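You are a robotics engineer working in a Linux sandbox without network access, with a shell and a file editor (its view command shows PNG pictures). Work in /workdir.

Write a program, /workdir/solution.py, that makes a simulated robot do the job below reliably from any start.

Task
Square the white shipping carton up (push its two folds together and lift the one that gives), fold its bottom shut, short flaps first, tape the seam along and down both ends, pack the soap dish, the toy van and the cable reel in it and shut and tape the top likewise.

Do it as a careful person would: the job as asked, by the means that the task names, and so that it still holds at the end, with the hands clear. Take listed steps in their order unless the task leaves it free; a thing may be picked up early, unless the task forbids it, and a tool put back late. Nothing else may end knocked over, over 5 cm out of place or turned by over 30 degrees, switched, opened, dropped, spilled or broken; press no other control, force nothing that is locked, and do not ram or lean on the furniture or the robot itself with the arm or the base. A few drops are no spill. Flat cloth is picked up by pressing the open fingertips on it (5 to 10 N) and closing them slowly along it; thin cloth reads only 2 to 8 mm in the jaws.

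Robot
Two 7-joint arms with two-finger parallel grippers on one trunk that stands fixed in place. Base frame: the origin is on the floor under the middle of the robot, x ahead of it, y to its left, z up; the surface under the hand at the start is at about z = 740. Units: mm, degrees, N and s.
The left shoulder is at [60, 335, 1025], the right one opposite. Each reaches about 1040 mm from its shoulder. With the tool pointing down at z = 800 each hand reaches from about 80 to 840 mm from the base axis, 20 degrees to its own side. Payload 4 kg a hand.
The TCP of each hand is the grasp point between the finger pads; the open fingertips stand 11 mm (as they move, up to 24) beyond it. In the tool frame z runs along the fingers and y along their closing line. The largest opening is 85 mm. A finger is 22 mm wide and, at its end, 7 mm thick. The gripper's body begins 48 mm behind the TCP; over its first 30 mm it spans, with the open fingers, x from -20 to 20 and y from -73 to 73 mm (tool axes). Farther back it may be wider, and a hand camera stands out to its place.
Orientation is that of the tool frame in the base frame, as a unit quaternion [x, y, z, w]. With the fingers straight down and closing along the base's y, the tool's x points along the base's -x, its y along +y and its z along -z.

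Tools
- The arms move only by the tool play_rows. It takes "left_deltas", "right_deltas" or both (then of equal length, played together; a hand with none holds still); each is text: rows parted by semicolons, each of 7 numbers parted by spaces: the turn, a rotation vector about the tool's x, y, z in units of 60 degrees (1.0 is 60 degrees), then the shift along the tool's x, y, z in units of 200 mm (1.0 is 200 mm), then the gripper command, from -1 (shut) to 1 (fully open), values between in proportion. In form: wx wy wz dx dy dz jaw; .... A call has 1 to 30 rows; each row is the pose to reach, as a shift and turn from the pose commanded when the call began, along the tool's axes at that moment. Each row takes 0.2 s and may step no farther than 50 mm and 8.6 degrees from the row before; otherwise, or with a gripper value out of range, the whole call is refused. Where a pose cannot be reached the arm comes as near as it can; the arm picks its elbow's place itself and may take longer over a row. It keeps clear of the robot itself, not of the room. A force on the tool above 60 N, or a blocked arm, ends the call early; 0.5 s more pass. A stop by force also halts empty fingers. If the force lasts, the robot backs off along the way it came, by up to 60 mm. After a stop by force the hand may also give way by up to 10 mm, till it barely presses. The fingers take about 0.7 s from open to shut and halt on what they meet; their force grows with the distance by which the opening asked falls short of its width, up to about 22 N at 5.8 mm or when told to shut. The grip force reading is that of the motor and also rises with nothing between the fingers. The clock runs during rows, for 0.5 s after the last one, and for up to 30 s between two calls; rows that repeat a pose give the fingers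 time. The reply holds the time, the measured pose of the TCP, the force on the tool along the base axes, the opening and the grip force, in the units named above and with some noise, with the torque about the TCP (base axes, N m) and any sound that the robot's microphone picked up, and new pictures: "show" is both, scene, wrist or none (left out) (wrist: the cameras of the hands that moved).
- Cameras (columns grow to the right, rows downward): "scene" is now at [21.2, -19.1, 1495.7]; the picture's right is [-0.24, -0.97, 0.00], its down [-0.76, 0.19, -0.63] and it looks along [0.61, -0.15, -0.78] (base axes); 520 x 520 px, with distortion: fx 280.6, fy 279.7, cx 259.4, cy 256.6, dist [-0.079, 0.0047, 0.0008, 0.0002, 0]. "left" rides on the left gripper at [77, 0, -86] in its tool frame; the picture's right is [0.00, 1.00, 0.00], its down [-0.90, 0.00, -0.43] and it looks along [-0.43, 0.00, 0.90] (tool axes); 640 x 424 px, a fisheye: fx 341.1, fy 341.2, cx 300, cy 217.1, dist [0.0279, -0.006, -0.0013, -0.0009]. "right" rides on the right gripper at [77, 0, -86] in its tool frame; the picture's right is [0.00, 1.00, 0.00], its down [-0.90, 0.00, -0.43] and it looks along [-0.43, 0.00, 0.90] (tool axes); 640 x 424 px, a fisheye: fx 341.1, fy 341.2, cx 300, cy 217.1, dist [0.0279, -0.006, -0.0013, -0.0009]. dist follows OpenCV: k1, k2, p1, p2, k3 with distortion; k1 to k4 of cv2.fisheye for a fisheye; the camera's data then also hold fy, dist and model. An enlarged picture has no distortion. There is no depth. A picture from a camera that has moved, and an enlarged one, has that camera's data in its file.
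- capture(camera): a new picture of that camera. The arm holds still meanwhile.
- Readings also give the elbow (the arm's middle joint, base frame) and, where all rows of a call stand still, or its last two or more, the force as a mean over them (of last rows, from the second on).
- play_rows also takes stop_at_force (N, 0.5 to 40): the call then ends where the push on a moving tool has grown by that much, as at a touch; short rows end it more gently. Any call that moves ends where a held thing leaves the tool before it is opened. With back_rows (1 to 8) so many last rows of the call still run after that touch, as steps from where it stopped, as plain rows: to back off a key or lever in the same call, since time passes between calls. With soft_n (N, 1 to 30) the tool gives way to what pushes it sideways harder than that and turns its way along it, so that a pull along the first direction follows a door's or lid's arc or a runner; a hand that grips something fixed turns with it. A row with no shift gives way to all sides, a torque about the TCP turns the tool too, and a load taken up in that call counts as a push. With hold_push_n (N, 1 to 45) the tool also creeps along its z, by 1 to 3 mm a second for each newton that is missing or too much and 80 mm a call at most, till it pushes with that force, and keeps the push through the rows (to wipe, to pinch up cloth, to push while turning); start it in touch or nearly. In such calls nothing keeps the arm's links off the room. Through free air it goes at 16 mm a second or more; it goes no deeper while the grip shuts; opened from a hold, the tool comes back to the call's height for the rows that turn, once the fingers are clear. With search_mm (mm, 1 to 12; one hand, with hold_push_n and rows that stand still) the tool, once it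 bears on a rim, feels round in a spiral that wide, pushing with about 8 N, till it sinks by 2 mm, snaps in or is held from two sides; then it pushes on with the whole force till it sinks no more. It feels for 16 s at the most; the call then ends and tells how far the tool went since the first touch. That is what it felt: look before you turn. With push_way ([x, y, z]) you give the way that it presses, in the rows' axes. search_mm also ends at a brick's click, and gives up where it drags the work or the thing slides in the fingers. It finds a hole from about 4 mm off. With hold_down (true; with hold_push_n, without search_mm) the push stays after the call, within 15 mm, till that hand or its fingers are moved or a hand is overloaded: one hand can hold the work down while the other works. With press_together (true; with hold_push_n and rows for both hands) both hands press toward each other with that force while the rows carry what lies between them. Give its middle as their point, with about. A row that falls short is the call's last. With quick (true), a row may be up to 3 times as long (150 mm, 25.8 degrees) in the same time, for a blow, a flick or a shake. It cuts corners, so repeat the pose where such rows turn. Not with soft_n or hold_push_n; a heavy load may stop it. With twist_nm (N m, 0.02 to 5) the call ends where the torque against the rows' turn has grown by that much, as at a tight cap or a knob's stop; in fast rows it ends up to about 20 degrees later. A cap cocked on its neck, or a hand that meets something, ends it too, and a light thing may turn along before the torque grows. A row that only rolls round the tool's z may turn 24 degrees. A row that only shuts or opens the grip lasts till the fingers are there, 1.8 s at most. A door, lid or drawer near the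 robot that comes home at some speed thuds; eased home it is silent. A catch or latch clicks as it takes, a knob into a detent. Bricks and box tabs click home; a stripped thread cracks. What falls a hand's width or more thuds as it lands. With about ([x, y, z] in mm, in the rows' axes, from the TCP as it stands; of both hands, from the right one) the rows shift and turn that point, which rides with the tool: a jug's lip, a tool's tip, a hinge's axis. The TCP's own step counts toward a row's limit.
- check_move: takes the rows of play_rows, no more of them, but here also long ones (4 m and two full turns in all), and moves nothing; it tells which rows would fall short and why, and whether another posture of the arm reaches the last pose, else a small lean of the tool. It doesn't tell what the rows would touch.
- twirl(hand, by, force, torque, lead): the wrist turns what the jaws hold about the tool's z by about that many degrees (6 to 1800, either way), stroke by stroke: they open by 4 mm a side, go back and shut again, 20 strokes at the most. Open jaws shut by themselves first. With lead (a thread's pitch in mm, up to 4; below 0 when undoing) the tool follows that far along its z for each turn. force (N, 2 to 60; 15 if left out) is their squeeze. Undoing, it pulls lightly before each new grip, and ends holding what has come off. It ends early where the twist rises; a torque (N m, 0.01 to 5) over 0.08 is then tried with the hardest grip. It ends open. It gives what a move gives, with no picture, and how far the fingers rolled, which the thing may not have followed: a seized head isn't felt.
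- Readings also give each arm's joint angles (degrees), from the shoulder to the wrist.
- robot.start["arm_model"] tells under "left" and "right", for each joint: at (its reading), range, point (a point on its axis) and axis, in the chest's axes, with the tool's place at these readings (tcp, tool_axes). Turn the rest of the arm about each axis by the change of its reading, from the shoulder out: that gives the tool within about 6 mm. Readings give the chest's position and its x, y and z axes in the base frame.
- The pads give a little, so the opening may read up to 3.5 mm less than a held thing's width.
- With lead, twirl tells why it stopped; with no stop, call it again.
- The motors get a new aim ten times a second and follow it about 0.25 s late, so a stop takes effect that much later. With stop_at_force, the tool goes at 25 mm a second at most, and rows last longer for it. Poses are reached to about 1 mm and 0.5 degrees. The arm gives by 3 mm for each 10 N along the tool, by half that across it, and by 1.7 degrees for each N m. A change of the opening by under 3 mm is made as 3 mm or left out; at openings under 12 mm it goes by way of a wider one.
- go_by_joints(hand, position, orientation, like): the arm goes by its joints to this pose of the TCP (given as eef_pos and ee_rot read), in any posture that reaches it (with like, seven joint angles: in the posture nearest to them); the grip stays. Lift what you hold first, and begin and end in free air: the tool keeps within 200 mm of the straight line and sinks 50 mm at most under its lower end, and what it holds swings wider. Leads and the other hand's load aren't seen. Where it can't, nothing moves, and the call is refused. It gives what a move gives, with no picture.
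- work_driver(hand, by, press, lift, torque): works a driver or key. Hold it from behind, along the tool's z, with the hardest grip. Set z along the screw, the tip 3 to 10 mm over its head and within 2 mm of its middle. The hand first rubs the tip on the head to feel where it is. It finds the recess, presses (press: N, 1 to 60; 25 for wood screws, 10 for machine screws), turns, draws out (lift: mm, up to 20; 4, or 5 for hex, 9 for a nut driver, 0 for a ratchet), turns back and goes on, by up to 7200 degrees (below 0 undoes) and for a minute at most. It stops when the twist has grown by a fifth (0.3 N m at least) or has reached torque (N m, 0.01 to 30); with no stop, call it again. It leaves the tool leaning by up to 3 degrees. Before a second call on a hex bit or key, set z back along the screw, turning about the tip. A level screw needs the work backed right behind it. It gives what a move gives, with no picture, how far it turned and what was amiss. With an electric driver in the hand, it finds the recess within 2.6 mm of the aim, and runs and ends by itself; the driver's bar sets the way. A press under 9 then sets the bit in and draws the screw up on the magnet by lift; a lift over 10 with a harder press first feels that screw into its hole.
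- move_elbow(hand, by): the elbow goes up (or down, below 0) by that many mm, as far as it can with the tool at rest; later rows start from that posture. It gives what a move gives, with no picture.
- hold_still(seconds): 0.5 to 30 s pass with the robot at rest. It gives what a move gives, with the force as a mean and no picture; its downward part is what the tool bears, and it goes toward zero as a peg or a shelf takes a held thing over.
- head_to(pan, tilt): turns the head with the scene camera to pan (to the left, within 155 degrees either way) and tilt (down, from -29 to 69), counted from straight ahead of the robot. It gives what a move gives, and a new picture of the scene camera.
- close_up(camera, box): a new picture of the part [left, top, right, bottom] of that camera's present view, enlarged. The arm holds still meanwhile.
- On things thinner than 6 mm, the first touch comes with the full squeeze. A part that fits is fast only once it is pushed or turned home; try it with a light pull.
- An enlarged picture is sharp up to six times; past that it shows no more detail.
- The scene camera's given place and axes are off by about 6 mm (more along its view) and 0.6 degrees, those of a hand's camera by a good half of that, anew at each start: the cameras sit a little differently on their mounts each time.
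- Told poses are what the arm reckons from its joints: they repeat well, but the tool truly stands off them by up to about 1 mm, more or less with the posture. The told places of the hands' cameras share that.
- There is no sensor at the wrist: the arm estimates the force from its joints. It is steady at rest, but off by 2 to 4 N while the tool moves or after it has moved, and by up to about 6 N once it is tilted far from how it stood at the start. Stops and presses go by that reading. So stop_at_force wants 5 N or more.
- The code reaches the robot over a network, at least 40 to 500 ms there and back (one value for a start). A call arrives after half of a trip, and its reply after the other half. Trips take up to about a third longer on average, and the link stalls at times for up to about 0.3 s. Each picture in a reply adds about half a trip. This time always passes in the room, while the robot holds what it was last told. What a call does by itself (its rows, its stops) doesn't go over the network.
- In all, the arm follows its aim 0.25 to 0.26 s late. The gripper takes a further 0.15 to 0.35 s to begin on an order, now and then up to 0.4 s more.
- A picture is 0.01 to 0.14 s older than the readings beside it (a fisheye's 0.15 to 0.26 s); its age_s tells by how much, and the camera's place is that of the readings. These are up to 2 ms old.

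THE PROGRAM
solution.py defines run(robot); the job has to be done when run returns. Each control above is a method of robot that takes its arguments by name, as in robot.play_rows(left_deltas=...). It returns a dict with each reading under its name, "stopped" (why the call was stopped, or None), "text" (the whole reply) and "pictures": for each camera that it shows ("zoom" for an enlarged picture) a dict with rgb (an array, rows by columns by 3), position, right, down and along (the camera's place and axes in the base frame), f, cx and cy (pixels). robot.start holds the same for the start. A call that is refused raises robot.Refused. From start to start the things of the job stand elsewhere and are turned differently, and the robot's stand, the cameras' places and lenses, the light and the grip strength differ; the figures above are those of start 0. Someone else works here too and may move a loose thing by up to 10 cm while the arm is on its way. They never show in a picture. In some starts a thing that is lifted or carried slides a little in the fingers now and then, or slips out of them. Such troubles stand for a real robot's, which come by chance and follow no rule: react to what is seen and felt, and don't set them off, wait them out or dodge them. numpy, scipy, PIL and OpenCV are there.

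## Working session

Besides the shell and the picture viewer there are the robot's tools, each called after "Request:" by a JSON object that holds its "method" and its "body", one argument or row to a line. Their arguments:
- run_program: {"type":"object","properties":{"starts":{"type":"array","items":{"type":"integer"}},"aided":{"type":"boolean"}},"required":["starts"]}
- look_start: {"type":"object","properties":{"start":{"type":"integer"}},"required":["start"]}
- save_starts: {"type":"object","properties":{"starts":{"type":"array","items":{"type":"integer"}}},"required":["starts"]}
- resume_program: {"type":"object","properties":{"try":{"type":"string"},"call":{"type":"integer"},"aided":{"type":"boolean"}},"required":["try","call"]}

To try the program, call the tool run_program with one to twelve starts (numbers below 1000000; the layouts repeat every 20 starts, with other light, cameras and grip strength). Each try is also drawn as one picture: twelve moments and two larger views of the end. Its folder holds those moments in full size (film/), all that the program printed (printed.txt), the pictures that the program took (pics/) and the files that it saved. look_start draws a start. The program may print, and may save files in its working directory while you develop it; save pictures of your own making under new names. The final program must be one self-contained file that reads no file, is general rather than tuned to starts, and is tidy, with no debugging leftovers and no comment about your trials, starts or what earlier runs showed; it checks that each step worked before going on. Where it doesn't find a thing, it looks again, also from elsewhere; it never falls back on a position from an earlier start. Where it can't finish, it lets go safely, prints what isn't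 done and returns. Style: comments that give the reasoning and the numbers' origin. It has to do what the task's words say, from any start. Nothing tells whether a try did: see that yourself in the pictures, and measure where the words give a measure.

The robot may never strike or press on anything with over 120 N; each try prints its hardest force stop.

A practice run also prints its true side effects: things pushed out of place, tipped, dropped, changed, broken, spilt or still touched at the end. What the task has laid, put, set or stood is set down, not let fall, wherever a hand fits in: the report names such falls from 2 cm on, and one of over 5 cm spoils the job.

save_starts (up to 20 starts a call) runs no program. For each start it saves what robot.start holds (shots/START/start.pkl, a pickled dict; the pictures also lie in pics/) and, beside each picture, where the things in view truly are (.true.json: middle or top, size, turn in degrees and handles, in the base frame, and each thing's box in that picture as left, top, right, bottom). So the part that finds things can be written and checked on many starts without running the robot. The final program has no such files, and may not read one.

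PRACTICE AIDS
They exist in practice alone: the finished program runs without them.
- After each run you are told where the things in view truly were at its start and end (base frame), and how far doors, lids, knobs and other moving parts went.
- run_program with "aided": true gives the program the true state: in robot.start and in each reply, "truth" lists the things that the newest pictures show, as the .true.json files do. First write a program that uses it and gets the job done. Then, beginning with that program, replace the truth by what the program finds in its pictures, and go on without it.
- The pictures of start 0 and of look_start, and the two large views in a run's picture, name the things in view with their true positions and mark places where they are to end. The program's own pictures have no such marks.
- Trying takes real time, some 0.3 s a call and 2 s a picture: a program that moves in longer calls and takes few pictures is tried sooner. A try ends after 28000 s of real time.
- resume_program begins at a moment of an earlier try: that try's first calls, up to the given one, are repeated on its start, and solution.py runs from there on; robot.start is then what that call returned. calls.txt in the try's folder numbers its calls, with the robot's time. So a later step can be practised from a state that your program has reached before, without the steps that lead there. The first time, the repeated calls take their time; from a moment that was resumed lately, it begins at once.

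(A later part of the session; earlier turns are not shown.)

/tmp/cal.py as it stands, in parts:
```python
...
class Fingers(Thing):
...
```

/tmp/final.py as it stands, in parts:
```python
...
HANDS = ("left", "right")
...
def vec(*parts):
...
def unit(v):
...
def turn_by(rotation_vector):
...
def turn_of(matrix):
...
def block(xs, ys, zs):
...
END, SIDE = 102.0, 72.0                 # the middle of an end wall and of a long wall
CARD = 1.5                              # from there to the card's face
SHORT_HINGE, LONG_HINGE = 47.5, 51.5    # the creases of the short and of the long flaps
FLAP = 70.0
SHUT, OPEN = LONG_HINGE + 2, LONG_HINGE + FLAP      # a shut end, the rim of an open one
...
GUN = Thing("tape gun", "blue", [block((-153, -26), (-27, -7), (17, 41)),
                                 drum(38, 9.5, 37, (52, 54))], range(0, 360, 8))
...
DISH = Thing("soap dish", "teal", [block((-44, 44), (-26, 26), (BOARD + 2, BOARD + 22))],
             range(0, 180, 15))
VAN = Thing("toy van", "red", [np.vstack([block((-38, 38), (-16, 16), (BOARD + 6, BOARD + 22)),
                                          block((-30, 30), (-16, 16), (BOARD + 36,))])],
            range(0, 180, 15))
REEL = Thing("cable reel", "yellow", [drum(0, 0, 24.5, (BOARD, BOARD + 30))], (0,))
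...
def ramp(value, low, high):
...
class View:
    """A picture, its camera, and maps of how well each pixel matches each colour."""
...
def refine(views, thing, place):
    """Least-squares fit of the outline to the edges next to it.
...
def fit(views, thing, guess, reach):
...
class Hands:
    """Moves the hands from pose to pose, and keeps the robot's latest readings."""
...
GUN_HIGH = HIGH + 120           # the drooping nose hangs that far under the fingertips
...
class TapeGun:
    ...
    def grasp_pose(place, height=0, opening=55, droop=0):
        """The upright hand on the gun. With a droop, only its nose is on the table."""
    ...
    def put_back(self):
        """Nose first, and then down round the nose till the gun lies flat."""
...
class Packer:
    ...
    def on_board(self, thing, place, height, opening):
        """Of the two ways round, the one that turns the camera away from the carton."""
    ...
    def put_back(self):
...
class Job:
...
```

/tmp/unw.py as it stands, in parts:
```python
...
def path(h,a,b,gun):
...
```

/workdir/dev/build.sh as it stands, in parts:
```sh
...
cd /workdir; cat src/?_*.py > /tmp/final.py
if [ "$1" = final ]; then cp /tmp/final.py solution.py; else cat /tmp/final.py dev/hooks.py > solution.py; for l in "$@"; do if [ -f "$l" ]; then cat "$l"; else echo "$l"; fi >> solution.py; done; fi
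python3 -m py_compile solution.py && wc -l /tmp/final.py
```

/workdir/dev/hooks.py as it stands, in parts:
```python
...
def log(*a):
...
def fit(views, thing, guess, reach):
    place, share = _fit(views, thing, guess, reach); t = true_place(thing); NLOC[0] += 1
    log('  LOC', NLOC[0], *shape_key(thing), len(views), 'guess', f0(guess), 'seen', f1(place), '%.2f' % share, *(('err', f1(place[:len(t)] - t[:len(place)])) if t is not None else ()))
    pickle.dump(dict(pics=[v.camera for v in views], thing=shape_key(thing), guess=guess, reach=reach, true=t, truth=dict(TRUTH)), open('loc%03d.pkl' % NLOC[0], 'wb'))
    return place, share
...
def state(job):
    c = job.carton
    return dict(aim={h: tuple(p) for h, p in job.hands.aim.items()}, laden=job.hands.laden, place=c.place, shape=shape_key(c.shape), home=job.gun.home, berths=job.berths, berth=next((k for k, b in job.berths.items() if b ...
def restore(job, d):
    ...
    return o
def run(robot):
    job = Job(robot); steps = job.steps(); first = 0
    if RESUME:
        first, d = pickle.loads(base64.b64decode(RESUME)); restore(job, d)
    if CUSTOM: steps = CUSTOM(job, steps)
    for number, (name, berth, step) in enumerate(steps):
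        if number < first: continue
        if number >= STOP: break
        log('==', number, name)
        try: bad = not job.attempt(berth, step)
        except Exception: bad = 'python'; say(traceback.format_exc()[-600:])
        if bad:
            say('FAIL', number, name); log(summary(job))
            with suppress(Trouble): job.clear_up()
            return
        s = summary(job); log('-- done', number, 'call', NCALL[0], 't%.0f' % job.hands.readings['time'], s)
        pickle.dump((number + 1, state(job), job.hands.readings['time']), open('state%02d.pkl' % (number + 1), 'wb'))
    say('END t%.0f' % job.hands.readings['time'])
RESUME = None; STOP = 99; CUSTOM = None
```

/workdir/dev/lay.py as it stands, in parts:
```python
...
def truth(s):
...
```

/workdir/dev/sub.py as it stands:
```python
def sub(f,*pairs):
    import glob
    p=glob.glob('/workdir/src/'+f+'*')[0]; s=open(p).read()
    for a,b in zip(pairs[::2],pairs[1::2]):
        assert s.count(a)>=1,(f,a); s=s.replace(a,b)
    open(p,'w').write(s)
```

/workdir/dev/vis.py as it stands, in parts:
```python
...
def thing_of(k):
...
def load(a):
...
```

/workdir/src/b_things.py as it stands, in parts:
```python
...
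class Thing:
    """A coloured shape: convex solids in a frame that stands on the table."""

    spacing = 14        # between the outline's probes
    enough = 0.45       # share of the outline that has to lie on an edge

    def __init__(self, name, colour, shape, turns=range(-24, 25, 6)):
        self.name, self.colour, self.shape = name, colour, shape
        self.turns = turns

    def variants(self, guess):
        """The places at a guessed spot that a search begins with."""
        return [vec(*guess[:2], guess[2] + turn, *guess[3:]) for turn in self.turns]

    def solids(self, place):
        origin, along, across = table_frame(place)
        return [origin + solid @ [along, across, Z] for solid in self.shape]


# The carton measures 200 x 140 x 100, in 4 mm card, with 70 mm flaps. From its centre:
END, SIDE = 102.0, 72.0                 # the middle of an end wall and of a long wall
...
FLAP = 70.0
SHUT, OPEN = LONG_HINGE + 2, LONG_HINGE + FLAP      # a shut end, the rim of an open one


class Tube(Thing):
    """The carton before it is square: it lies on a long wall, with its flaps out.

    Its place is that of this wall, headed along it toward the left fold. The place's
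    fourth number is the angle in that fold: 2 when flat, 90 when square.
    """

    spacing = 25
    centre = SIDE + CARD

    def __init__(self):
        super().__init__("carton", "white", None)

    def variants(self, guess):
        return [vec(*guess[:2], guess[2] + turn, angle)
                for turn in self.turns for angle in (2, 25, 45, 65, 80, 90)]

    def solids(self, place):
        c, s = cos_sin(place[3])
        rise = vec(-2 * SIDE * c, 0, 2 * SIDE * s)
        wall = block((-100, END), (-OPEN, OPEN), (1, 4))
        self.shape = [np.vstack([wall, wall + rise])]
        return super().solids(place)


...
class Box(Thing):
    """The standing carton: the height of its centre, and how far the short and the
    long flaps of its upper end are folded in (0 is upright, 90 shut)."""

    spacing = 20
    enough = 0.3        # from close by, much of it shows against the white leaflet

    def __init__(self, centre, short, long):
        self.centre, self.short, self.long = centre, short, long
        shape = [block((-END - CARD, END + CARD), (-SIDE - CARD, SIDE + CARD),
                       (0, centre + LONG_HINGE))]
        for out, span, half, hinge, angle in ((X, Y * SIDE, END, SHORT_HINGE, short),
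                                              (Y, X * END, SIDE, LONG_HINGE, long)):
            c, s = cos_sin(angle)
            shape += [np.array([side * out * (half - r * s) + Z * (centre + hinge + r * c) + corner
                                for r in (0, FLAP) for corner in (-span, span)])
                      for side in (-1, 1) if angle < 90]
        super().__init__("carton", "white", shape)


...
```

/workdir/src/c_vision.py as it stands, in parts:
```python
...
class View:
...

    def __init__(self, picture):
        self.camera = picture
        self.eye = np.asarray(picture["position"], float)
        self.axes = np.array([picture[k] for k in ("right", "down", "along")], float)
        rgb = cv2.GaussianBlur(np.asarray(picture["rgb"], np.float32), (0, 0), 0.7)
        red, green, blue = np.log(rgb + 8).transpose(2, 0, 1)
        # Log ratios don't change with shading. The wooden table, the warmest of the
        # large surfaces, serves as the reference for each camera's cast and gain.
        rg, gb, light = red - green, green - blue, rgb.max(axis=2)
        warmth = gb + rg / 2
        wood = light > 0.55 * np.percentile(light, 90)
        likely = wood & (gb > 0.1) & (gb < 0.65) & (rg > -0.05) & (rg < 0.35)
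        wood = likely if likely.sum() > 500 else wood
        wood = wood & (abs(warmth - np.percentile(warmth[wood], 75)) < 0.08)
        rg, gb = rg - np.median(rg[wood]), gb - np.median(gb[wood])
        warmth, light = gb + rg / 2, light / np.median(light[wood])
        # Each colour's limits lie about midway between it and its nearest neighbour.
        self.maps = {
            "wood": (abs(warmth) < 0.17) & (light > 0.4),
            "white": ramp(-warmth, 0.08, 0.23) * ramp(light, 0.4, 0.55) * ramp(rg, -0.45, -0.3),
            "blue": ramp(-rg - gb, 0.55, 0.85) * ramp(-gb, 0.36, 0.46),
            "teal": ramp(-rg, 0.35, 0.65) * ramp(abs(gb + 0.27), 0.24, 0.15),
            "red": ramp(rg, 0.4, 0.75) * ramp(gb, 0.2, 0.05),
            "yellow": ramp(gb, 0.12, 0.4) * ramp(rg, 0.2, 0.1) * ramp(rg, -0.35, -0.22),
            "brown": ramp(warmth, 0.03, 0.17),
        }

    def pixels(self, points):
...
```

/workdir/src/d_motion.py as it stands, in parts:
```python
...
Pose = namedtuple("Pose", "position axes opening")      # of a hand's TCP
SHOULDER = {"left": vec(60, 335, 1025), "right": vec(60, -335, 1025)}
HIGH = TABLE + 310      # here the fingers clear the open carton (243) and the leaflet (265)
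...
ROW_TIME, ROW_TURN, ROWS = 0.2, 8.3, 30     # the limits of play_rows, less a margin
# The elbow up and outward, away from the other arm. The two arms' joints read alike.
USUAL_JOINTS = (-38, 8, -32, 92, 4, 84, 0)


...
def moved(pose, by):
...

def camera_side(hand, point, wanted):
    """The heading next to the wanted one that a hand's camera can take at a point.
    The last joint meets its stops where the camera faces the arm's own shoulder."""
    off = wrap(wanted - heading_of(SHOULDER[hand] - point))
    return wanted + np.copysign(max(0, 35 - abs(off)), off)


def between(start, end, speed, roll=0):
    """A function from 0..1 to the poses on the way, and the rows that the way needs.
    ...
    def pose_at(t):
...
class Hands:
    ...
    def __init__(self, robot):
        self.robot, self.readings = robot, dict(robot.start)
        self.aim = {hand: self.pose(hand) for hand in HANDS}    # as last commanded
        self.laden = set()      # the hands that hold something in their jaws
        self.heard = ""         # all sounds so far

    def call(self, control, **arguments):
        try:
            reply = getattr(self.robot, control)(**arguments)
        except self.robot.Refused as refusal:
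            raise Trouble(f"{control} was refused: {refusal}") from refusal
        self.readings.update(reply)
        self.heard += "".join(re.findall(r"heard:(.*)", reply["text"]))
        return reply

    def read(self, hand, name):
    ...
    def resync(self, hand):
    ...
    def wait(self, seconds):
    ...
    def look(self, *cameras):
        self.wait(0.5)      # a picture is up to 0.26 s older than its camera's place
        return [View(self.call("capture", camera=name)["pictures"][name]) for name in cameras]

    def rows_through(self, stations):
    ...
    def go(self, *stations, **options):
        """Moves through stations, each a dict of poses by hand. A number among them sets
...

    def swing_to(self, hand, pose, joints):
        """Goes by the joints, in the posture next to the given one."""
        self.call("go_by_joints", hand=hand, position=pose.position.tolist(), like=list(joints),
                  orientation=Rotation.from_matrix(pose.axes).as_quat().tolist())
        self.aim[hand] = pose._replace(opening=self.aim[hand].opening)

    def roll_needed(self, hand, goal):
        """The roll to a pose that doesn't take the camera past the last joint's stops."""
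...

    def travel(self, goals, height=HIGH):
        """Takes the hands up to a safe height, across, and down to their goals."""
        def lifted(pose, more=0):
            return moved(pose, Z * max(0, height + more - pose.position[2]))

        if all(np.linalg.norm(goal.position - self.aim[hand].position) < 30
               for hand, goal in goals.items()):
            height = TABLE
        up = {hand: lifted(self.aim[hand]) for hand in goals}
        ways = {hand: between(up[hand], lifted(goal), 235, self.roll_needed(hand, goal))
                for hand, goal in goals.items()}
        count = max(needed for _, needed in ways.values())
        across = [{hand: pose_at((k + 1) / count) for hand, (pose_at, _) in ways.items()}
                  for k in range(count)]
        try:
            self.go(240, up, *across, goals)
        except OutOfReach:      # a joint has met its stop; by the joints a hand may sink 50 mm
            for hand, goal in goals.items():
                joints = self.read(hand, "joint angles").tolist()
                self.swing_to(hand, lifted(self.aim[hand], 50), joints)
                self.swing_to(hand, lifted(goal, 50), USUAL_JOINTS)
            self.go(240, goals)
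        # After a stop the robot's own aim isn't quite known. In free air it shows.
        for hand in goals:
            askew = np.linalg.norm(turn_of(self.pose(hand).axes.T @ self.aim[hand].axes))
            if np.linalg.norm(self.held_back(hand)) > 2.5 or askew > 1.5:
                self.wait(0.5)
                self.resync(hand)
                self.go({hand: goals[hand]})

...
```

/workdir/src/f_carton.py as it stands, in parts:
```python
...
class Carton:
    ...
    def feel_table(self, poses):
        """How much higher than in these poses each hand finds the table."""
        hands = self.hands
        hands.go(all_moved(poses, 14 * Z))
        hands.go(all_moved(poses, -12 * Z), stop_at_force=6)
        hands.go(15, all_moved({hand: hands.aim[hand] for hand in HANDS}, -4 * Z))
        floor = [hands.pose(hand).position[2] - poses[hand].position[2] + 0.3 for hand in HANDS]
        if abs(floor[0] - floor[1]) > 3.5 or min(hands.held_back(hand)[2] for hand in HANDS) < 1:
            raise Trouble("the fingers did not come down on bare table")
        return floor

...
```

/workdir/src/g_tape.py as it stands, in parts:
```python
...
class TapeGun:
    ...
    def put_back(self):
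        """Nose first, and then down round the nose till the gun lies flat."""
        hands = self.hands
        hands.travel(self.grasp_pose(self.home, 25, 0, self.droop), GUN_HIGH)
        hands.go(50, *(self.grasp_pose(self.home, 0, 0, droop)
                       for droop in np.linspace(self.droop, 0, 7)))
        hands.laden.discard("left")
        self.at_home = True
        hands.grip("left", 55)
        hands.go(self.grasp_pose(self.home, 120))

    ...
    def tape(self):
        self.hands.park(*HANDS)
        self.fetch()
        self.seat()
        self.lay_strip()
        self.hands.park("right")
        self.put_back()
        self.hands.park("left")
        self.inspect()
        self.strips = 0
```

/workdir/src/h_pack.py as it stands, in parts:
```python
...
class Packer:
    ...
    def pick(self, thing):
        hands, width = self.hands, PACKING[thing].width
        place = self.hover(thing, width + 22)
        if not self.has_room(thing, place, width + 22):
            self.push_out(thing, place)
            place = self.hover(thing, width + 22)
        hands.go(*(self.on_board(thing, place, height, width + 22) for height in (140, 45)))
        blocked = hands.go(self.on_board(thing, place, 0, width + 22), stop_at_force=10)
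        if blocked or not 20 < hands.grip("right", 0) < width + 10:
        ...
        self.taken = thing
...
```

```bash
cd /workdir; python3 - <<'E'
import sys; sys.path.insert(0,'dev')
from sub import sub
sub('d','''# The elbow up and outward, away from the other arm. The two arms' joints read alike.
USUAL_JOINTS = (-38, 8, -32, 92, 4, 84, 0)
''','''WRIST, REACH = 310, 690     # from the wrist to the TCP, and to the shoulder (735 when straight)
# The hand high up at its own side, the elbow up and outward. Both arms' joints read alike.
USUAL_JOINTS = (-38, 6, -32, 82, 4, 95, 0)
''',
'''def camera_side(''','''def lifted(hand, pose, height):
    """The pose raised to a height, and drawn in as far as the arm's reach calls for."""
    pose = moved(pose, Z * max(0, height - pose.position[2]))
    x, y, z = pose.position - WRIST * pose.axes[:, 2] - SHOULDER[hand]
    excess = np.hypot(x, y) - np.sqrt(max(REACH ** 2 - z ** 2, 0))
    return moved(pose, -max(0, excess) * unit(vec(x, y, 0)))


def camera_side(''',
'''    def swing_to(self, hand, pose, joints):
        """Goes by the joints, in the posture next to the given one."""
        self.call("go_by_joints", hand=hand, position=pose.position.tolist(), like=list(joints),
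                  orientation=Rotation.from_matrix(pose.axes).as_quat().tolist())
        self.aim[hand] = pose._replace(opening=self.aim[hand].opening)
''','''    def pose_from(self, hand, joints):
        """The pose that goes with some joint angles, by the robot's own model of the arm."""
        arm = self.robot.start["arm_model"][hand]
        position, axes = np.array(arm["tcp"]), np.transpose(arm["tool_axes"])
        for k in reversed(range(len(joints))):
            turn = turn_by(np.multiply(arm["axis"][k], joints[k] - arm["at"][k]))
            position, axes = arm["point"][k] + turn @ (position - arm["point"][k]), turn @ axes
        chest = np.transpose(self.readings["chest axes"])
        return Pose(self.readings["chest position"] + chest @ position, chest @ axes,
                    self.aim[hand].opening)

    def unwind(self, hand, height=HIGH + 100):
        """Leads an arm that the rows have wound up back to its usual posture, high above
        the table. go_by_joints may find no long way, so it gets steps of 35 degrees."""
        with suppress(OutOfReach):
            self.go(240, {hand: lifted(hand, self.aim[hand], height)})
        start = self.read(hand, "joint angles")
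        count = int(abs(start - USUAL_JOINTS).max() / 35) + 1
        for joints in np.linspace(start, USUAL_JOINTS, count + 1)[1:]:
            pose = self.pose_from(hand, joints)
            self.call("go_by_joints", hand=hand, position=pose.position.tolist(),
                      orientation=Rotation.from_matrix(pose.axes).as_quat().tolist(),
                      like=joints.tolist())
            self.aim[hand] = pose
''')
s=open('src/d_motion.py').read()
a=s.index('    def travel(self'); b=s.index('        # After a stop the robot')
s=s[:a]+'''    def way_over(self, goals, height):
        """Stations up to a height, across, and down to the goals."""
        up = {hand: lifted(hand, self.aim[hand], height) for hand in goals}
        ways = {hand: between(up[hand], lifted(hand, goal, height), 235,
                              self.roll_needed(hand, goal)) for hand, goal in goals.items()}
        count = max(needed for _, needed in ways.values())
        return [up, *({hand: pose_at((k + 1) / count) for hand, (pose_at, _) in ways.items()}
                      for k in range(count)), goals]

    def travel(self, goals, height=HIGH):
        """Takes the hands to their goals; by way of a safe height, unless these are near."""
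        near = all(max(apart(self.aim[hand], goal)) < 30 for hand, goal in goals.items())
        try:
            self.go(240, *([goals] if near else self.way_over(goals, height)))
        except OutOfReach:      # a joint has met its stop
            for hand in goals:
                self.unwind(hand, max(height, HIGH) + 60)
            self.go(240, *self.way_over(goals, height))
        # After a stop the robot's own aim isn't quite known. In free air it shows.
        for hand in goals:
            mm, degrees = apart(self.pose(hand), self.aim[hand])
            if mm > 2.5 or degrees > 1.5:
                self.wait(0.5)
                self.resync(hand)
                self.go({hand: goals[hand]})

    def park(self, *hands):
        """Out of the head camera's way and of each other's, and in the usual posture."""
        self.travel({hand: self.pose_from(hand, USUAL_JOINTS) for hand in hands})
        for hand in hands:
            if abs(self.read(hand, "joint angles") - USUAL_JOINTS).max() > 30:
                self.unwind(hand)

    def retreat(self):
        """Draws each hand back along its fingers, which frees it from any contact."""
        with suppress(OutOfReach):
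            self.go(60, {hand: moved(pose, -40 * pose.axes[:, 2])
                         for hand, pose in self.aim.items()})
'''
s=s.replace('''def lifted(hand''','''def apart(pose, other):
    """In mm and in degrees."""
    return (np.linalg.norm(other.position - pose.position),
            np.linalg.norm(turn_of(pose.axes.T @ other.axes)))


def lifted(hand''')
open('src/d_motion.py','w').write(s)
sub('g','''        hands.go(50, *(self.grasp_pose(self.home, 0, 0, droop)
                       for droop in np.linspace(self.droop, 0, 7)))
''','''        hands.go(*(self.grasp_pose(self.home, 0, 0, droop)
                   for droop in np.linspace(self.droop, 0, 7)), stop_at_force=12)
''','''        self.hands.park("right")
        self.put_back()
''','''        self.hands.park("right")
        self.put_back()
''','''        hands = self.hands
        hands.travel(self.grasp_pose(self.home, 25''','''        hands = self.hands
        hands.unwind("left", GUN_HIGH + 60)     # taping leaves the wrist turned over
        hands.travel(self.grasp_pose(self.home, 25''')
sub('h','''        hands.go(*(self.on_board(thing, place, height, width + 22) for height in (140, 45)))
''','''        hands.travel(self.on_board(thing, place, 140, width + 22))
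        hands.go(self.on_board(thing, place, 45, width + 22))
''')
E
python3 /tmp/col.py 2>&1 | cut -c1-200 | head -40; sed -n 145,160p runs/042_start12/log.txt | cut -c1-200;  grep -n "put_back" runs/042_start{12,6}/log.txt | cut -c1-200
```

```text
cable reel
041_start0 1.00 top rg,gb,l [-0.04  0.28  1.18] wood gb-rg 99%: 0.04 gb 99%: 0.07 [233 214 115]
041_start13 1.00 top rg,gb,l [-0.07  0.32  1.07] wood gb-rg 99%: 0.03 gb 99%: 0.06 [230 223 115]
041_start16 0.62 top rg,gb,l [-0.07  0.19  1.07] wood gb-rg 99%: 0.04 gb 99%: 0.07 [217 216 128]
042_start10 1.00 top rg,gb,l [0.   0.74 1.14] wood gb-rg 99%: 0.04 gb 99%: 0.06 [231 191  59]
042_start11 0.97 top rg,gb,l [-0.02  0.59  1.16] wood gb-rg 99%: 0.04 gb 99%: 0.07 [219 202  81]
042_start12 1.00 top rg,gb,l [-0.08  0.43  1.06] wood gb-rg 99%: 0.07 gb 99%: 0.07 [255 248 114]
042_start3 1.00 top rg,gb,l [-0.06  0.35  1.26] wood gb-rg 99%: 0.06 gb 99%: 0.07 [248 231 116]
042_start4 1.00 top rg,gb,l [-0.03  0.4   1.21] wood gb-rg 99%: 0.04 gb 99%: 0.06 [250 231 119]
042_start5 0.59 top rg,gb,l [-0.08  0.18  1.16] wood gb-rg 99%: 0.05 gb 99%: 0.07 [231 232 149]
042_start6 1.00 top rg,gb,l [0.02 0.43 1.14] wood gb-rg 99%: 0.04 gb 99%: 0.06 [230 202  95]
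042_start7 0.44 top rg,gb,l [-0.13  0.11  1.12] wood gb-rg 99%: 0.22 gb 99%: 0.09 [253 254 166]
042_start8 0.78 top rg,gb,l [-0.11  0.22  1.08] wood gb-rg 99%: 0.04 gb 99%: 0.07 [241 239 147]
042_start9 1.00 top rg,gb,l [-0.05  0.37  1.18] wood gb-rg 99%: 0.04 gb 99%: 0.07 [244 225 119]
042_start9 0.47 top rg,gb,l [-0.12  0.15  1.07] wood gb-rg 99%: 0.24 gb 99%: 0.13 [249 255 167]
toy van
_start0 1.00; _start10 0.95; _start13 1.00; _start16 1.00; _start10 0.84; _start11 1.00; _start12 0.95; _start3 0.68; _start4 0.89; _start5 0.97; _start6 0.92; _start7 1.00; _start8 0.84; _start9 0.87
_start0 1.00; _start10 1.00; _start13 1.00; _start16 1.00; _start10 1.00; _start11 1.00; _start12 1.00; _start3 1.00; _start4 1.00; _start5 1.00; _start6 1.00; _start7 1.00; _start8 1.00; _start9 1.00
173 t383 seat | R p[439 2 1113] e[0.0 0.0 0.0] F[-0.1 1.9 2.5] M[-0.4 -0.1 0.2] w0 q[12 21 -17 77 -24 77 -98]
174 t384 seat | R p[448 -31 1159] e[0.7 -0.5 0.6] F[0.2 0.5 0.9] M[0.0 -0.0 0.3] w0 q[9 20 -16 69 -24 87 -98]
175 t385 travel | L p[380 121 1149] e[-0.1 0.7 -0.9] F[-0.6 0.5 -5.4] M[0.1 0.0 0.1] w22 q[7 12 -34 76 6 94 -145]
176 t388 travel | R p[400 -330 1102] e[-0.4 0.0 1.9] F[-1.0 1.7 1.9] M[-0.2 -0.1 0.1] w0 q[-12 4 -13 92 1 84 -1]
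  GUN {'centre': [409.0, 81.0, 1118.0], 'yaw': -75.0, 'tilt': 39, 'handles': [[373.0, 147.0, 1176.0]]} model centre [407.8 81.8 1121.9] [406.8 85.8 1147.0]
  LOC 27 tape gun 1 guess [0 0 20 0] seen [7.5 3.6 38.6 -10.2] 0.88
180 t396 travel | L p[273 -52 1161] e[-0.7 0.8 -0.7] F[-0.3 2.0 -3.5] M[0.1 0.0 0.1] w22 q[15 -17 -50 115 22 31 -35]
181 t400 travel | R p[458 138 1056] e[0.3 0.0 -0.1] F[-1.3 0.5 1.7] M[-0.0 -0.2 0.2] w85 q[42 49 -28 33 21 101 -12]
  LOC 28 Box 121.5 90 50 1 guess [410 90 45] seen [402.9 88.3 45.7] 0.90 err [-4.7 -5.1 -0.3]
184 t404 hold_down | R p[450 137 931] e[0.1 0.3 10.4] F[-2.1 1.2 17.5] M[-0.2 -0.1 0.1] w61 q[38 49 -30 57 22 78 -17]
185 t406 lay_strip | L p[264 -61 1049] e[0.5 0.3 -0.9] F[0.0 1.5 -4.5] M[0.0 -0.4 -0.1] w22 q[-20 -23 -84 128 29 11 -50]
186 t408 roll | L p[278 -47 1051] e[0.1 0.0 -0.5] F[-0.3 0.4 -6.3] M[0.0 -0.3 0.0] w22 q[-17 -21 -79 130 30 10 -48]
187 t409 roll | L p[279 -46 1051] e[0.4 -0.2 -0.2] F[-0.6 0.6 -6.0] M[-0.0 -0.2 0.0] w22 q[-17 -21 -79 130 30 10 -48]
188 t410 roll | L p[280 -45 1051] e[-0.3 -0.2 -0.1] F[-0.7 0.5 -6.2] M[-0.1 -0.5 0.1] w22 q[-17 -21 -78 130 30 10 -48]
189 t411 roll | L p[282 -43 1051] e[-0.0 0.0 -0.1] F[-1.0 0.5 -5.9] M[0.0 -0.4 0.3] w22 q[-17 -21 -78 130 30 9 -48]
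190 t412 roll | L p[283 -41 1051] e[0.3 0.4 -0.6] F[-1.3 1.1 -6.2] M[0.0 -0.5 -0.1] w22 q[-17 -21 -77 130 31 9 -48]
runs/042_start12/log.txt:106:124 t282 put_back | L p[378 449 790] e[3.2 0.5 18.2] F[-3.1 -1.7 42.7] M[0.1 -0.2 0.1] w22 q[-14 30 10 127 -14 22 -151]
runs/042_start12/log.txt:108:127 t287 put_back | L p[375 449 893] e[-0.7 0.3 0.7] F[-0.5 -0.6 -1.7] M[0.0 -0.3 -0.0] w56 q[-6 16 18 120 -7 44 -157]
runs/042_start12/log.txt:219:233 t494 put_back | L p[384 449 775] e[2.0 0.2 2.6] F[0.1 -2.2 9.3] M[0.3 -0.6 -0.1] w22 q[149 -34 171 126 15 21 -176]
runs/042_start12/log.txt:221:236 t499 put_back | L p[382 450 891] e[0.5 0.6 -1.1] F[-0.1 0.8 -1.3] M[-0.1 -0.1 0.1] w55 q[141 -18 162 119 8 44 -170]
runs/042_start6/log.txt:153:155 t351 put_back | L p[410 343 774] e[-1.4 0.3 1.7] F[-0.8 0.0 4.9] M[0.1 -0.4 0.2] w22 q[129 -68 100 126 77 69 115]
runs/042_start6/log.txt:155:158 t356 put_back | L p[410 342 891] e[-1.3 -0.2 -0.6] F[-0.3 0.3 0.8] M[0.1 0.0 -0.0] w55 q[124 -57 85 119 58 78 126]
runs/042_start6/log.txt:357:379 t809 put_back | L p[410 343 774] e[-0.6 -0.2 2.0] F[0.4 -1.8 6.4] M[0.1 -0.3 0.0] w22 q[12 34 19 125 154 -24 34]
runs/042_start6/log.txt:359:382 t814 put_back | L p[409 344 892] e[-1.2 0.1 -0.3] F[0.5 1.0 1.3] M[0.0 -0.0 -0.2] w55 q[22 19 31 118 166 -46 24]
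```

```bash
cd /workdir; python3 - <<'E'
import sys; sys.path.insert(0,'dev')
from sub import sub
sub('g','stop_at_force=12)\n        hands.laden.discard','stop_at_force=20)\n        hands.laden.discard')
sub('c','''            "yellow": ramp(gb, 0.12, 0.4) * ramp(rg, 0.2, 0.1) * ramp(rg, -0.35, -0.22),
''','''            "yellow": (ramp(gb - rg, 0.08, 0.22) * ramp(gb, 0, 0.08)
                       * ramp(abs(rg + 0.075), 0.275, 0.175)),
''')
E
cat > /tmp/ev.py <<'E'
import sys; sys.path.insert(0,'/workdir/dev')
from vis import *
from lay import truth
names=sys.argv[1:]
T={t.name:t for t in (DISH,VAN,REEL,GUN)}
for name in names:
    th=T[name]; o=[]
    for n in range(40):
        s=pickle.load(open(f'/workdir/shots/{n}/start.pkl','rb')); t=truth(n).get(name if name!='tape gun' else 'blue tape gun')
        if not t: continue
        pl,sh=fit([View(s['pictures']['scene'])],th,vec(500,-250,0) if th is not GUN else vec(460,420,0),280); o.append('%d:%.2f/%.0f'%(n,sh,np.linalg.norm(pl[:2]-t['centre'][:2])))
    print(name,*o); o=[]; seen=set()
    for f in sorted(glob.glob('/workdir/runs/04[1-9]*/loc*.pkl')):
        d=pickle.load(open(f,'rb'))
        if d['thing'][0]!=name or d['true'] is None: continue
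        k=(f.split('/')[3],d['pics'][0].get('model'),tuple(np.round(d['pics'][0]['position']/40)) if 0 else tuple(np.round(np.array(d['pics'][0]['position'])/60)))
        if k in seen: continue
        seen.add(k)
        pl,sh=fit([View(p) for p in d['pics']],th,d['guess'],d['reach']); o.append('%s%s:%.2f/%.0f'%(k[0][2:3]+'_'+k[0][9:],'h' if k[1]=='fisheye' else 'S',sh,np.linalg.norm(pl[:2]-d['true'][:2])))
    print(*o)
E
python3 /tmp/ev.py "cable reel"; python3 dev/vis.py 042_start7:36 042_start9:36 042_start5:36
```

```text
cable reel 0:1.00/10 1:1.00/8 2:1.00/17 3:1.00/2 4:1.00/9 5:1.00/7 6:1.00/8 7:1.00/9 8:1.00/7 9:1.00/8 10:1.00/7 11:1.00/11 12:1.00/8 13:1.00/18 14:1.00/8 15:1.00/14 16:1.00/3 17:1.00/3 18:1.00/23 19:1.00/19 20:1.00/17 21:1.00/9 22:1.00/10 23:1.00/15 24:1.00/5 25:1.00/22 26:1.00/5 27:1.00/4 28:1.00/12 29:1.00/2 30:1.00/4 31:1.00/18 32:1.00/18 33:1.00/17 34:1.00/6 35:1.00/14 36:1.00/9 37:1.00/23 38:1.00/8 39:1.00/8
1_0S:1.00/10 1_0h:1.00/4 1_10S:1.00/9 1_13S:1.00/19 1_13h:1.00/5 1_16S:1.00/4 1_16h:1.00/6 1_4S:1.00/9 1_7S:1.00/9 2_1S:1.00/6 2_10S:1.00/9 2_10h:1.00/4 2_10h:1.00/4 2_10h:1.00/3 2_11S:1.00/12 2_11h:1.00/4 2_11h:1.00/2 2_11h:1.00/3 2_12S:1.00/8 2_12h:1.00/9 2_12h:1.00/3 2_2S:1.00/15 2_3S:1.00/2 2_3h:1.00/7 2_4S:1.00/9 2_4h:1.00/4 2_4h:1.00/4 2_4h:1.00/5 2_5S:1.00/6 2_5h:1.00/3 2_5h:1.00/4 2_5h:1.00/6 2_6S:1.00/10 2_6h:1.00/3 2_6h:1.00/1 2_6h:1.00/3 2_7S:1.00/9 2_7h:1.00/5 2_7h:1.00/4 2_7h:1.00/4 2_8S:1.00/8 2_8h:1.00/2 2_8h:1.00/2 2_8h:1.00/3 2_9S:1.00/7 2_9h:1.00/5 2_9h:1.00/4 2_9h:1.00/5 2_9h:1.00/5
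042_start7:36 ('cable reel',) [ 525.7 -196.6  -11.6] 1.00 [ 524. -200. -122.]
042_start9:36 ('Box', 53.5, 0, -40) [451.5 105.1  89.9] 0.53 [455.  101.6  89. ]
042_start5:36 ('Box', 53.5, 0, -40) [457.1  98.2  89.4] 0.53 [459.9 102.6  88. ]
```

View /tmp/m.png

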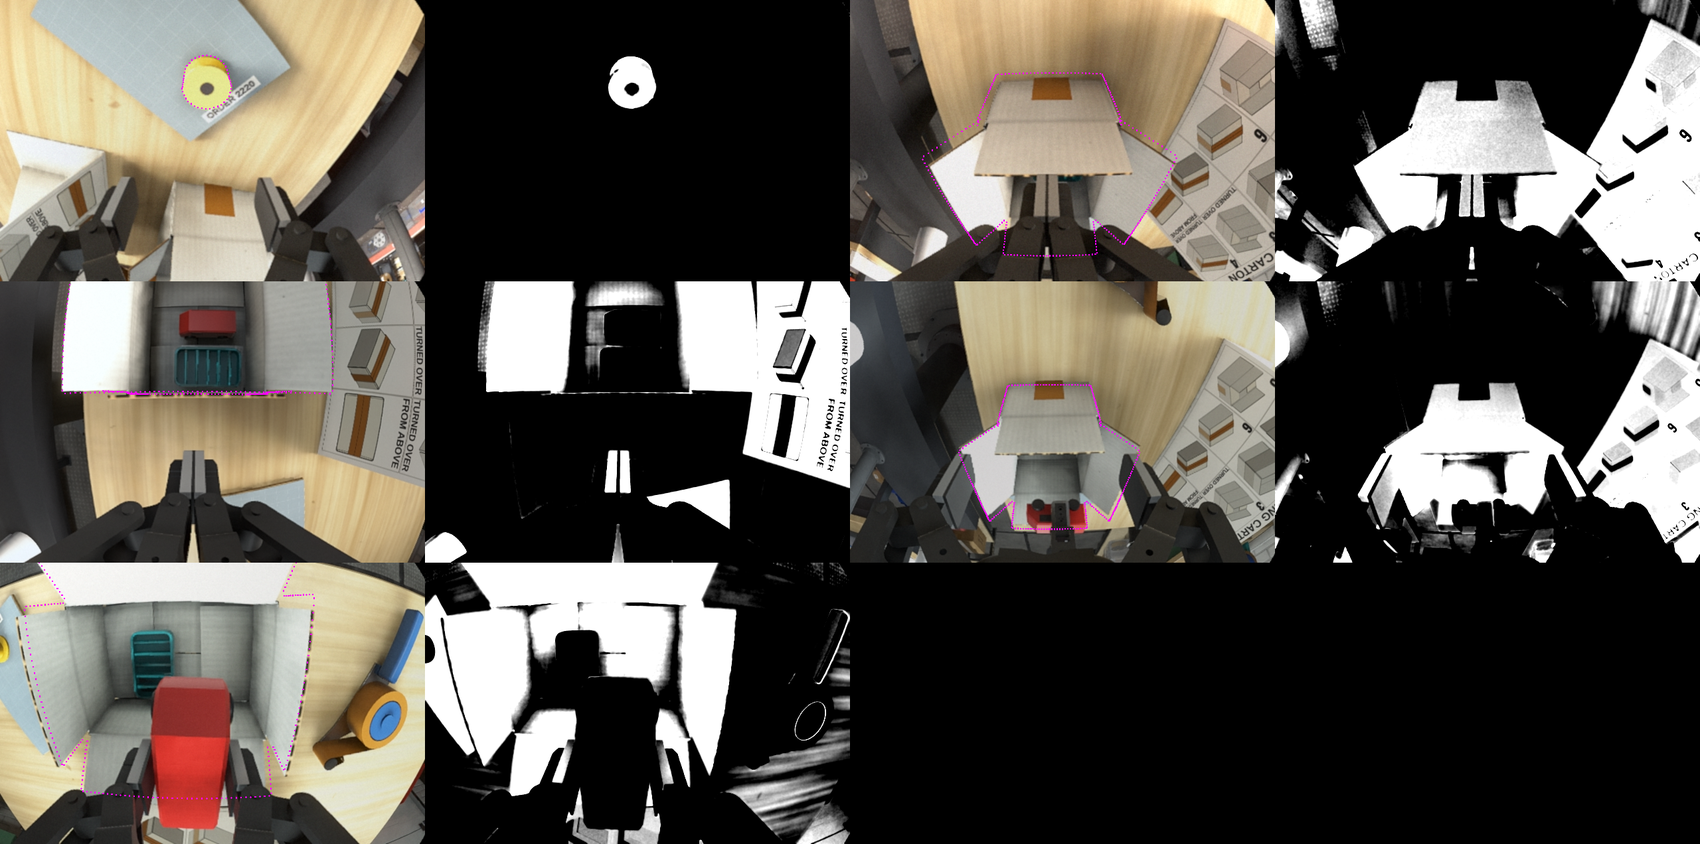

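```bash
cd /workdir; python3 - <<'E'
import sys,pickle; sys.path.insert(0,'dev')
from sub import sub
sub('b','''# The carton measures 200''','''class Fingers(Thing):
    """A hand's open fingers: the pads and their backs. Their place is a shift in tool axes,
    counted from where their dark outline shows to a camera that sits as told."""

    spacing = 4

    def __init__(self, hand):
        parts = (((-9, 12), (42.5, 49.5), (-27, 9.2)), ((-5.5, 8.5), (49.5, 55), (-27, 0.7)))
        super().__init__("fingers", "dark",
                         [block(*part) * (1, side, 1) for part in parts for side in (-1, 1)])
        self.hand = hand

    def solids(self, place):
        return [self.hand.position + (solid + place) @ self.hand.axes.T for solid in self.shape]


# The carton measures 200''',
'''    enough = 0.45       # share''','''    enough = 0.45       # share''',
'''    spacing = 25
    centre = SIDE + CARD
''','''    spacing, enough = 25, 0.3
    centre = SIDE + CARD
''','''    spacing = 25
    centre = SIDE + CARD    # above''','''    spacing, enough = 25, 0.3
    centre = SIDE + CARD    # above''',
'''    spacing = 20
    enough = 0.3        # from close by, much of it shows against the white leaflet
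''','''    spacing, enough = 20, 0.3
''',
'''SHUT, OPEN = LONG_HINGE + 2, LONG_HINGE + FLAP      # a shut end, the rim of an open one
''','''SHUT, OPEN = LONG_HINGE + 2, LONG_HINGE + FLAP      # a shut end, the rim of an open one
# From close by, much of its outline shows against the white leaflet, so less of it must do.
''')
sub('c','''    def __init__(self, picture):
        self.camera = picture
        self.eye = np.asarray(picture["position"], float)
        self.axes = np.array([picture[k] for k in ("right", "down", "along")], float)
''','''    def __init__(self, picture, error=(0, 0, 0)):
        self.camera = picture
        self.axes = np.array([picture[k] for k in ("right", "down", "along")], float)
        self.eye = picture["position"] - error @ self.axes
''','''            "brown": ramp(warmth, 0.03, 0.17),
''','''            "brown": ramp(warmth, 0.03, 0.17),
            "dark": ramp(light, 0.7, 0.45),
''')
sub('d','''        self.heard = ""         # all sounds so far
''','''        self.heard = ""         # all sounds so far
        self.camera_error = {"scene": vec(0, 0, 0), **{hand: self.calibrate(hand) for hand in HANDS}}

    def calibrate(self, hand):
        """A hand's camera may sit 10 mm off its told place. The open fingers in its first
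        picture show by how much, along that picture's axes."""
        view, fingers = View(self.robot.start["pictures"][hand]), Fingers(self.pose(hand))
        shift, share = refine([view], fingers, refine([view], fingers, vec(0, 0, 0))[0])
        return view.axes @ fingers.hand.axes @ shift * (share > fingers.enough)
''','''        return [View(self.call("capture", camera=name)["pictures"][name]) for name in cameras]
''','''        return [View(self.call("capture", camera=name)["pictures"][name], self.camera_error[name])
                for name in cameras]
''','''{"scene": vec(0, 0, 0), **{hand: self.calibrate(hand) for hand in HANDS}}''','''{hand: self.calibrate(hand) for hand in HANDS}
        self.camera_error["scene"] = vec(0, 0, 0)''')
s=pickle.load(open('shots/0/start.pkl','rb'))
h=open('dev/hooks.py').read()
h=h.replace("def run(robot):\n    job = Job(robot);","ARM = %r\ndef run(robot):\n    if RESUME:\n        robot.start.setdefault('arm_model', ARM); d = pickle.loads(base64.b64decode(RESUME))[1]; Hands.calibrate = lambda s, h: d.get('cal', {}).get(h, vec(0, 0, 0))\n    job = Job(robot); log('CAL', job.hands.camera_error);"%s['arm_model'])
h=h.replace("return dict(aim=","return dict(cal=job.hands.camera_error, aim=")
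h=h.replace("pics=[v.camera for v in views]","pics=[{**v.camera, 'position': v.eye} for v in views]")
open('dev/hooks.py','w').write(h)
E
cat > /tmp/cal3.py <<'E'
import sys; sys.path.insert(0,'/workdir/dev')
from vis import *
import collections
class R: pass
def hands(n):
    r=R(); r.start=pickle.load(open(f'/workdir/shots/{n}/start.pkl','rb')); return Hands(r)
A=[];S=[]
for n in range(40):
    H=hands(n)
    for h in HANDS:
        v,f=View(H.robot.start['pictures'][h]),Fingers(H.pose(h)); S.append(refine([v],f,refine([v],f,vec(0,0,0))[0])[1]); A.append(H.camera_error[h])
        p=H.pose_from(h,H.read(h,'joint angles')); assert max(apart(p,H.pose(h)))<1.5,apart(p,H.pose(h))
print(np.mean(A,0),np.std(A,0),abs(np.array(A)).max(0),np.sort(S)[:8]*100)
E=collections.defaultdict(list)
for run in sorted(glob.glob('/workdir/runs/04[12]_start*')):
    n=int(run.split('start')[1]); H=hands(n); s=H.robot.start; cnt=collections.Counter()
    for f in sorted(glob.glob(run+'/loc*.pkl')):
        d=pickle.load(open(f,'rb'))
        if d['pics'][0].get('model')!='fisheye' or d['true'] is None: continue
        th=thing_of(d['thing']); key=d['thing'][0]+str(len(d['pics']))
        if d['reach']==80 or cnt[key]>2: continue
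        hs=list(HANDS) if len(d['pics'])==2 else ['left'] if key.startswith('tape') else ['right']
        a,sa=fit([View(p) for p in d['pics']],th,d['guess'],60)
        if np.linalg.norm(a[:2]-d['true'][:2])>20: continue
        cnt[key]+=1
        b,sb=fit([View(p,H.camera_error[h]) for p,h in zip(d['pics'],hs)],th,d['guess'],60)
        E[key].append([*(a[:2]-d['true'][:2]),sa*10,*(b[:2]-d['true'][:2]),sb*10])
for k,e in E.items():
    e=np.array(e); print(k,len(e),'mean',e.mean(0),'rms',np.sqrt((e[:,[0,1,3,4]]**2).mean(0)),'max',abs(e[:,[0,1,3,4]]).max(0),'min share',e[:,[2,5]].min(0))
E
python3 /tmp/cal3.py
```

```text
[-0.3  0.1 -0.1] [2.3 2.6 4. ] [ 6.2  6.6 12.4] [51.4 56.5 56.8 56.9 57.7 60.3 62.1 63.2]
Tube2 18 mean [ 0.8 -0.3  5.8 -0.7 -0.6  5.7] rms [3.  2.5 2.3 1.4] max [4.6 5.7 5.1 2.6] min share [4.9 4.8]
Box2 51 mean [ 0.4 -0.1  6.1 -0.4 -0.2  6.1] rms [2.5 3.  2.  1.5] max [ 5.5 10.4  5.7  4.7] min share [4.3 5. ]
tape gun1 30 mean [-2.4  0.6  9.8 -1.6 -0.3  9.9] rms [3.5 2.  2.  0.7] max [8.4 4.5 3.4 1.7] min share [9.2 9.6]
Box1 25 mean [-2.1  0.2  8.1 -2.6 -1.3  8. ] rms [3.6 3.2 3.6 3.7] max [ 6.4 10.4  8.9 11.2] min share [6. 6.]
Lying2 25 mean [-0.8 -2.1  6.4 -0.4 -2.3  6.5] rms [2.2 3.9 1.4 3.4] max [ 5.1 10.7  3.2  9.7] min share [4.5 5.3]
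soap dish1 16 mean [ 1.1  0.5 10.   0.4  0.3 10. ] rms [3.1 2.8 2.1 1.8] max [7.1 5.3 3.3 3.9] min share [10. 10.]
toy van1 25 mean [1.1 0.6 9.5 0.1 0.8 9.4] rms [3.1 3.8 2.6 2.7] max [8.8 7.5 4.8 4.7] min share [6.8 6.8]
cable reel1 30 mean [ 1.6 -0.2 10.   0.6  0.1 10. ] rms [3.3 2.9 2.3 1.4] max [8.1 5.3 4.4 3. ] min share [10. 10.]
```

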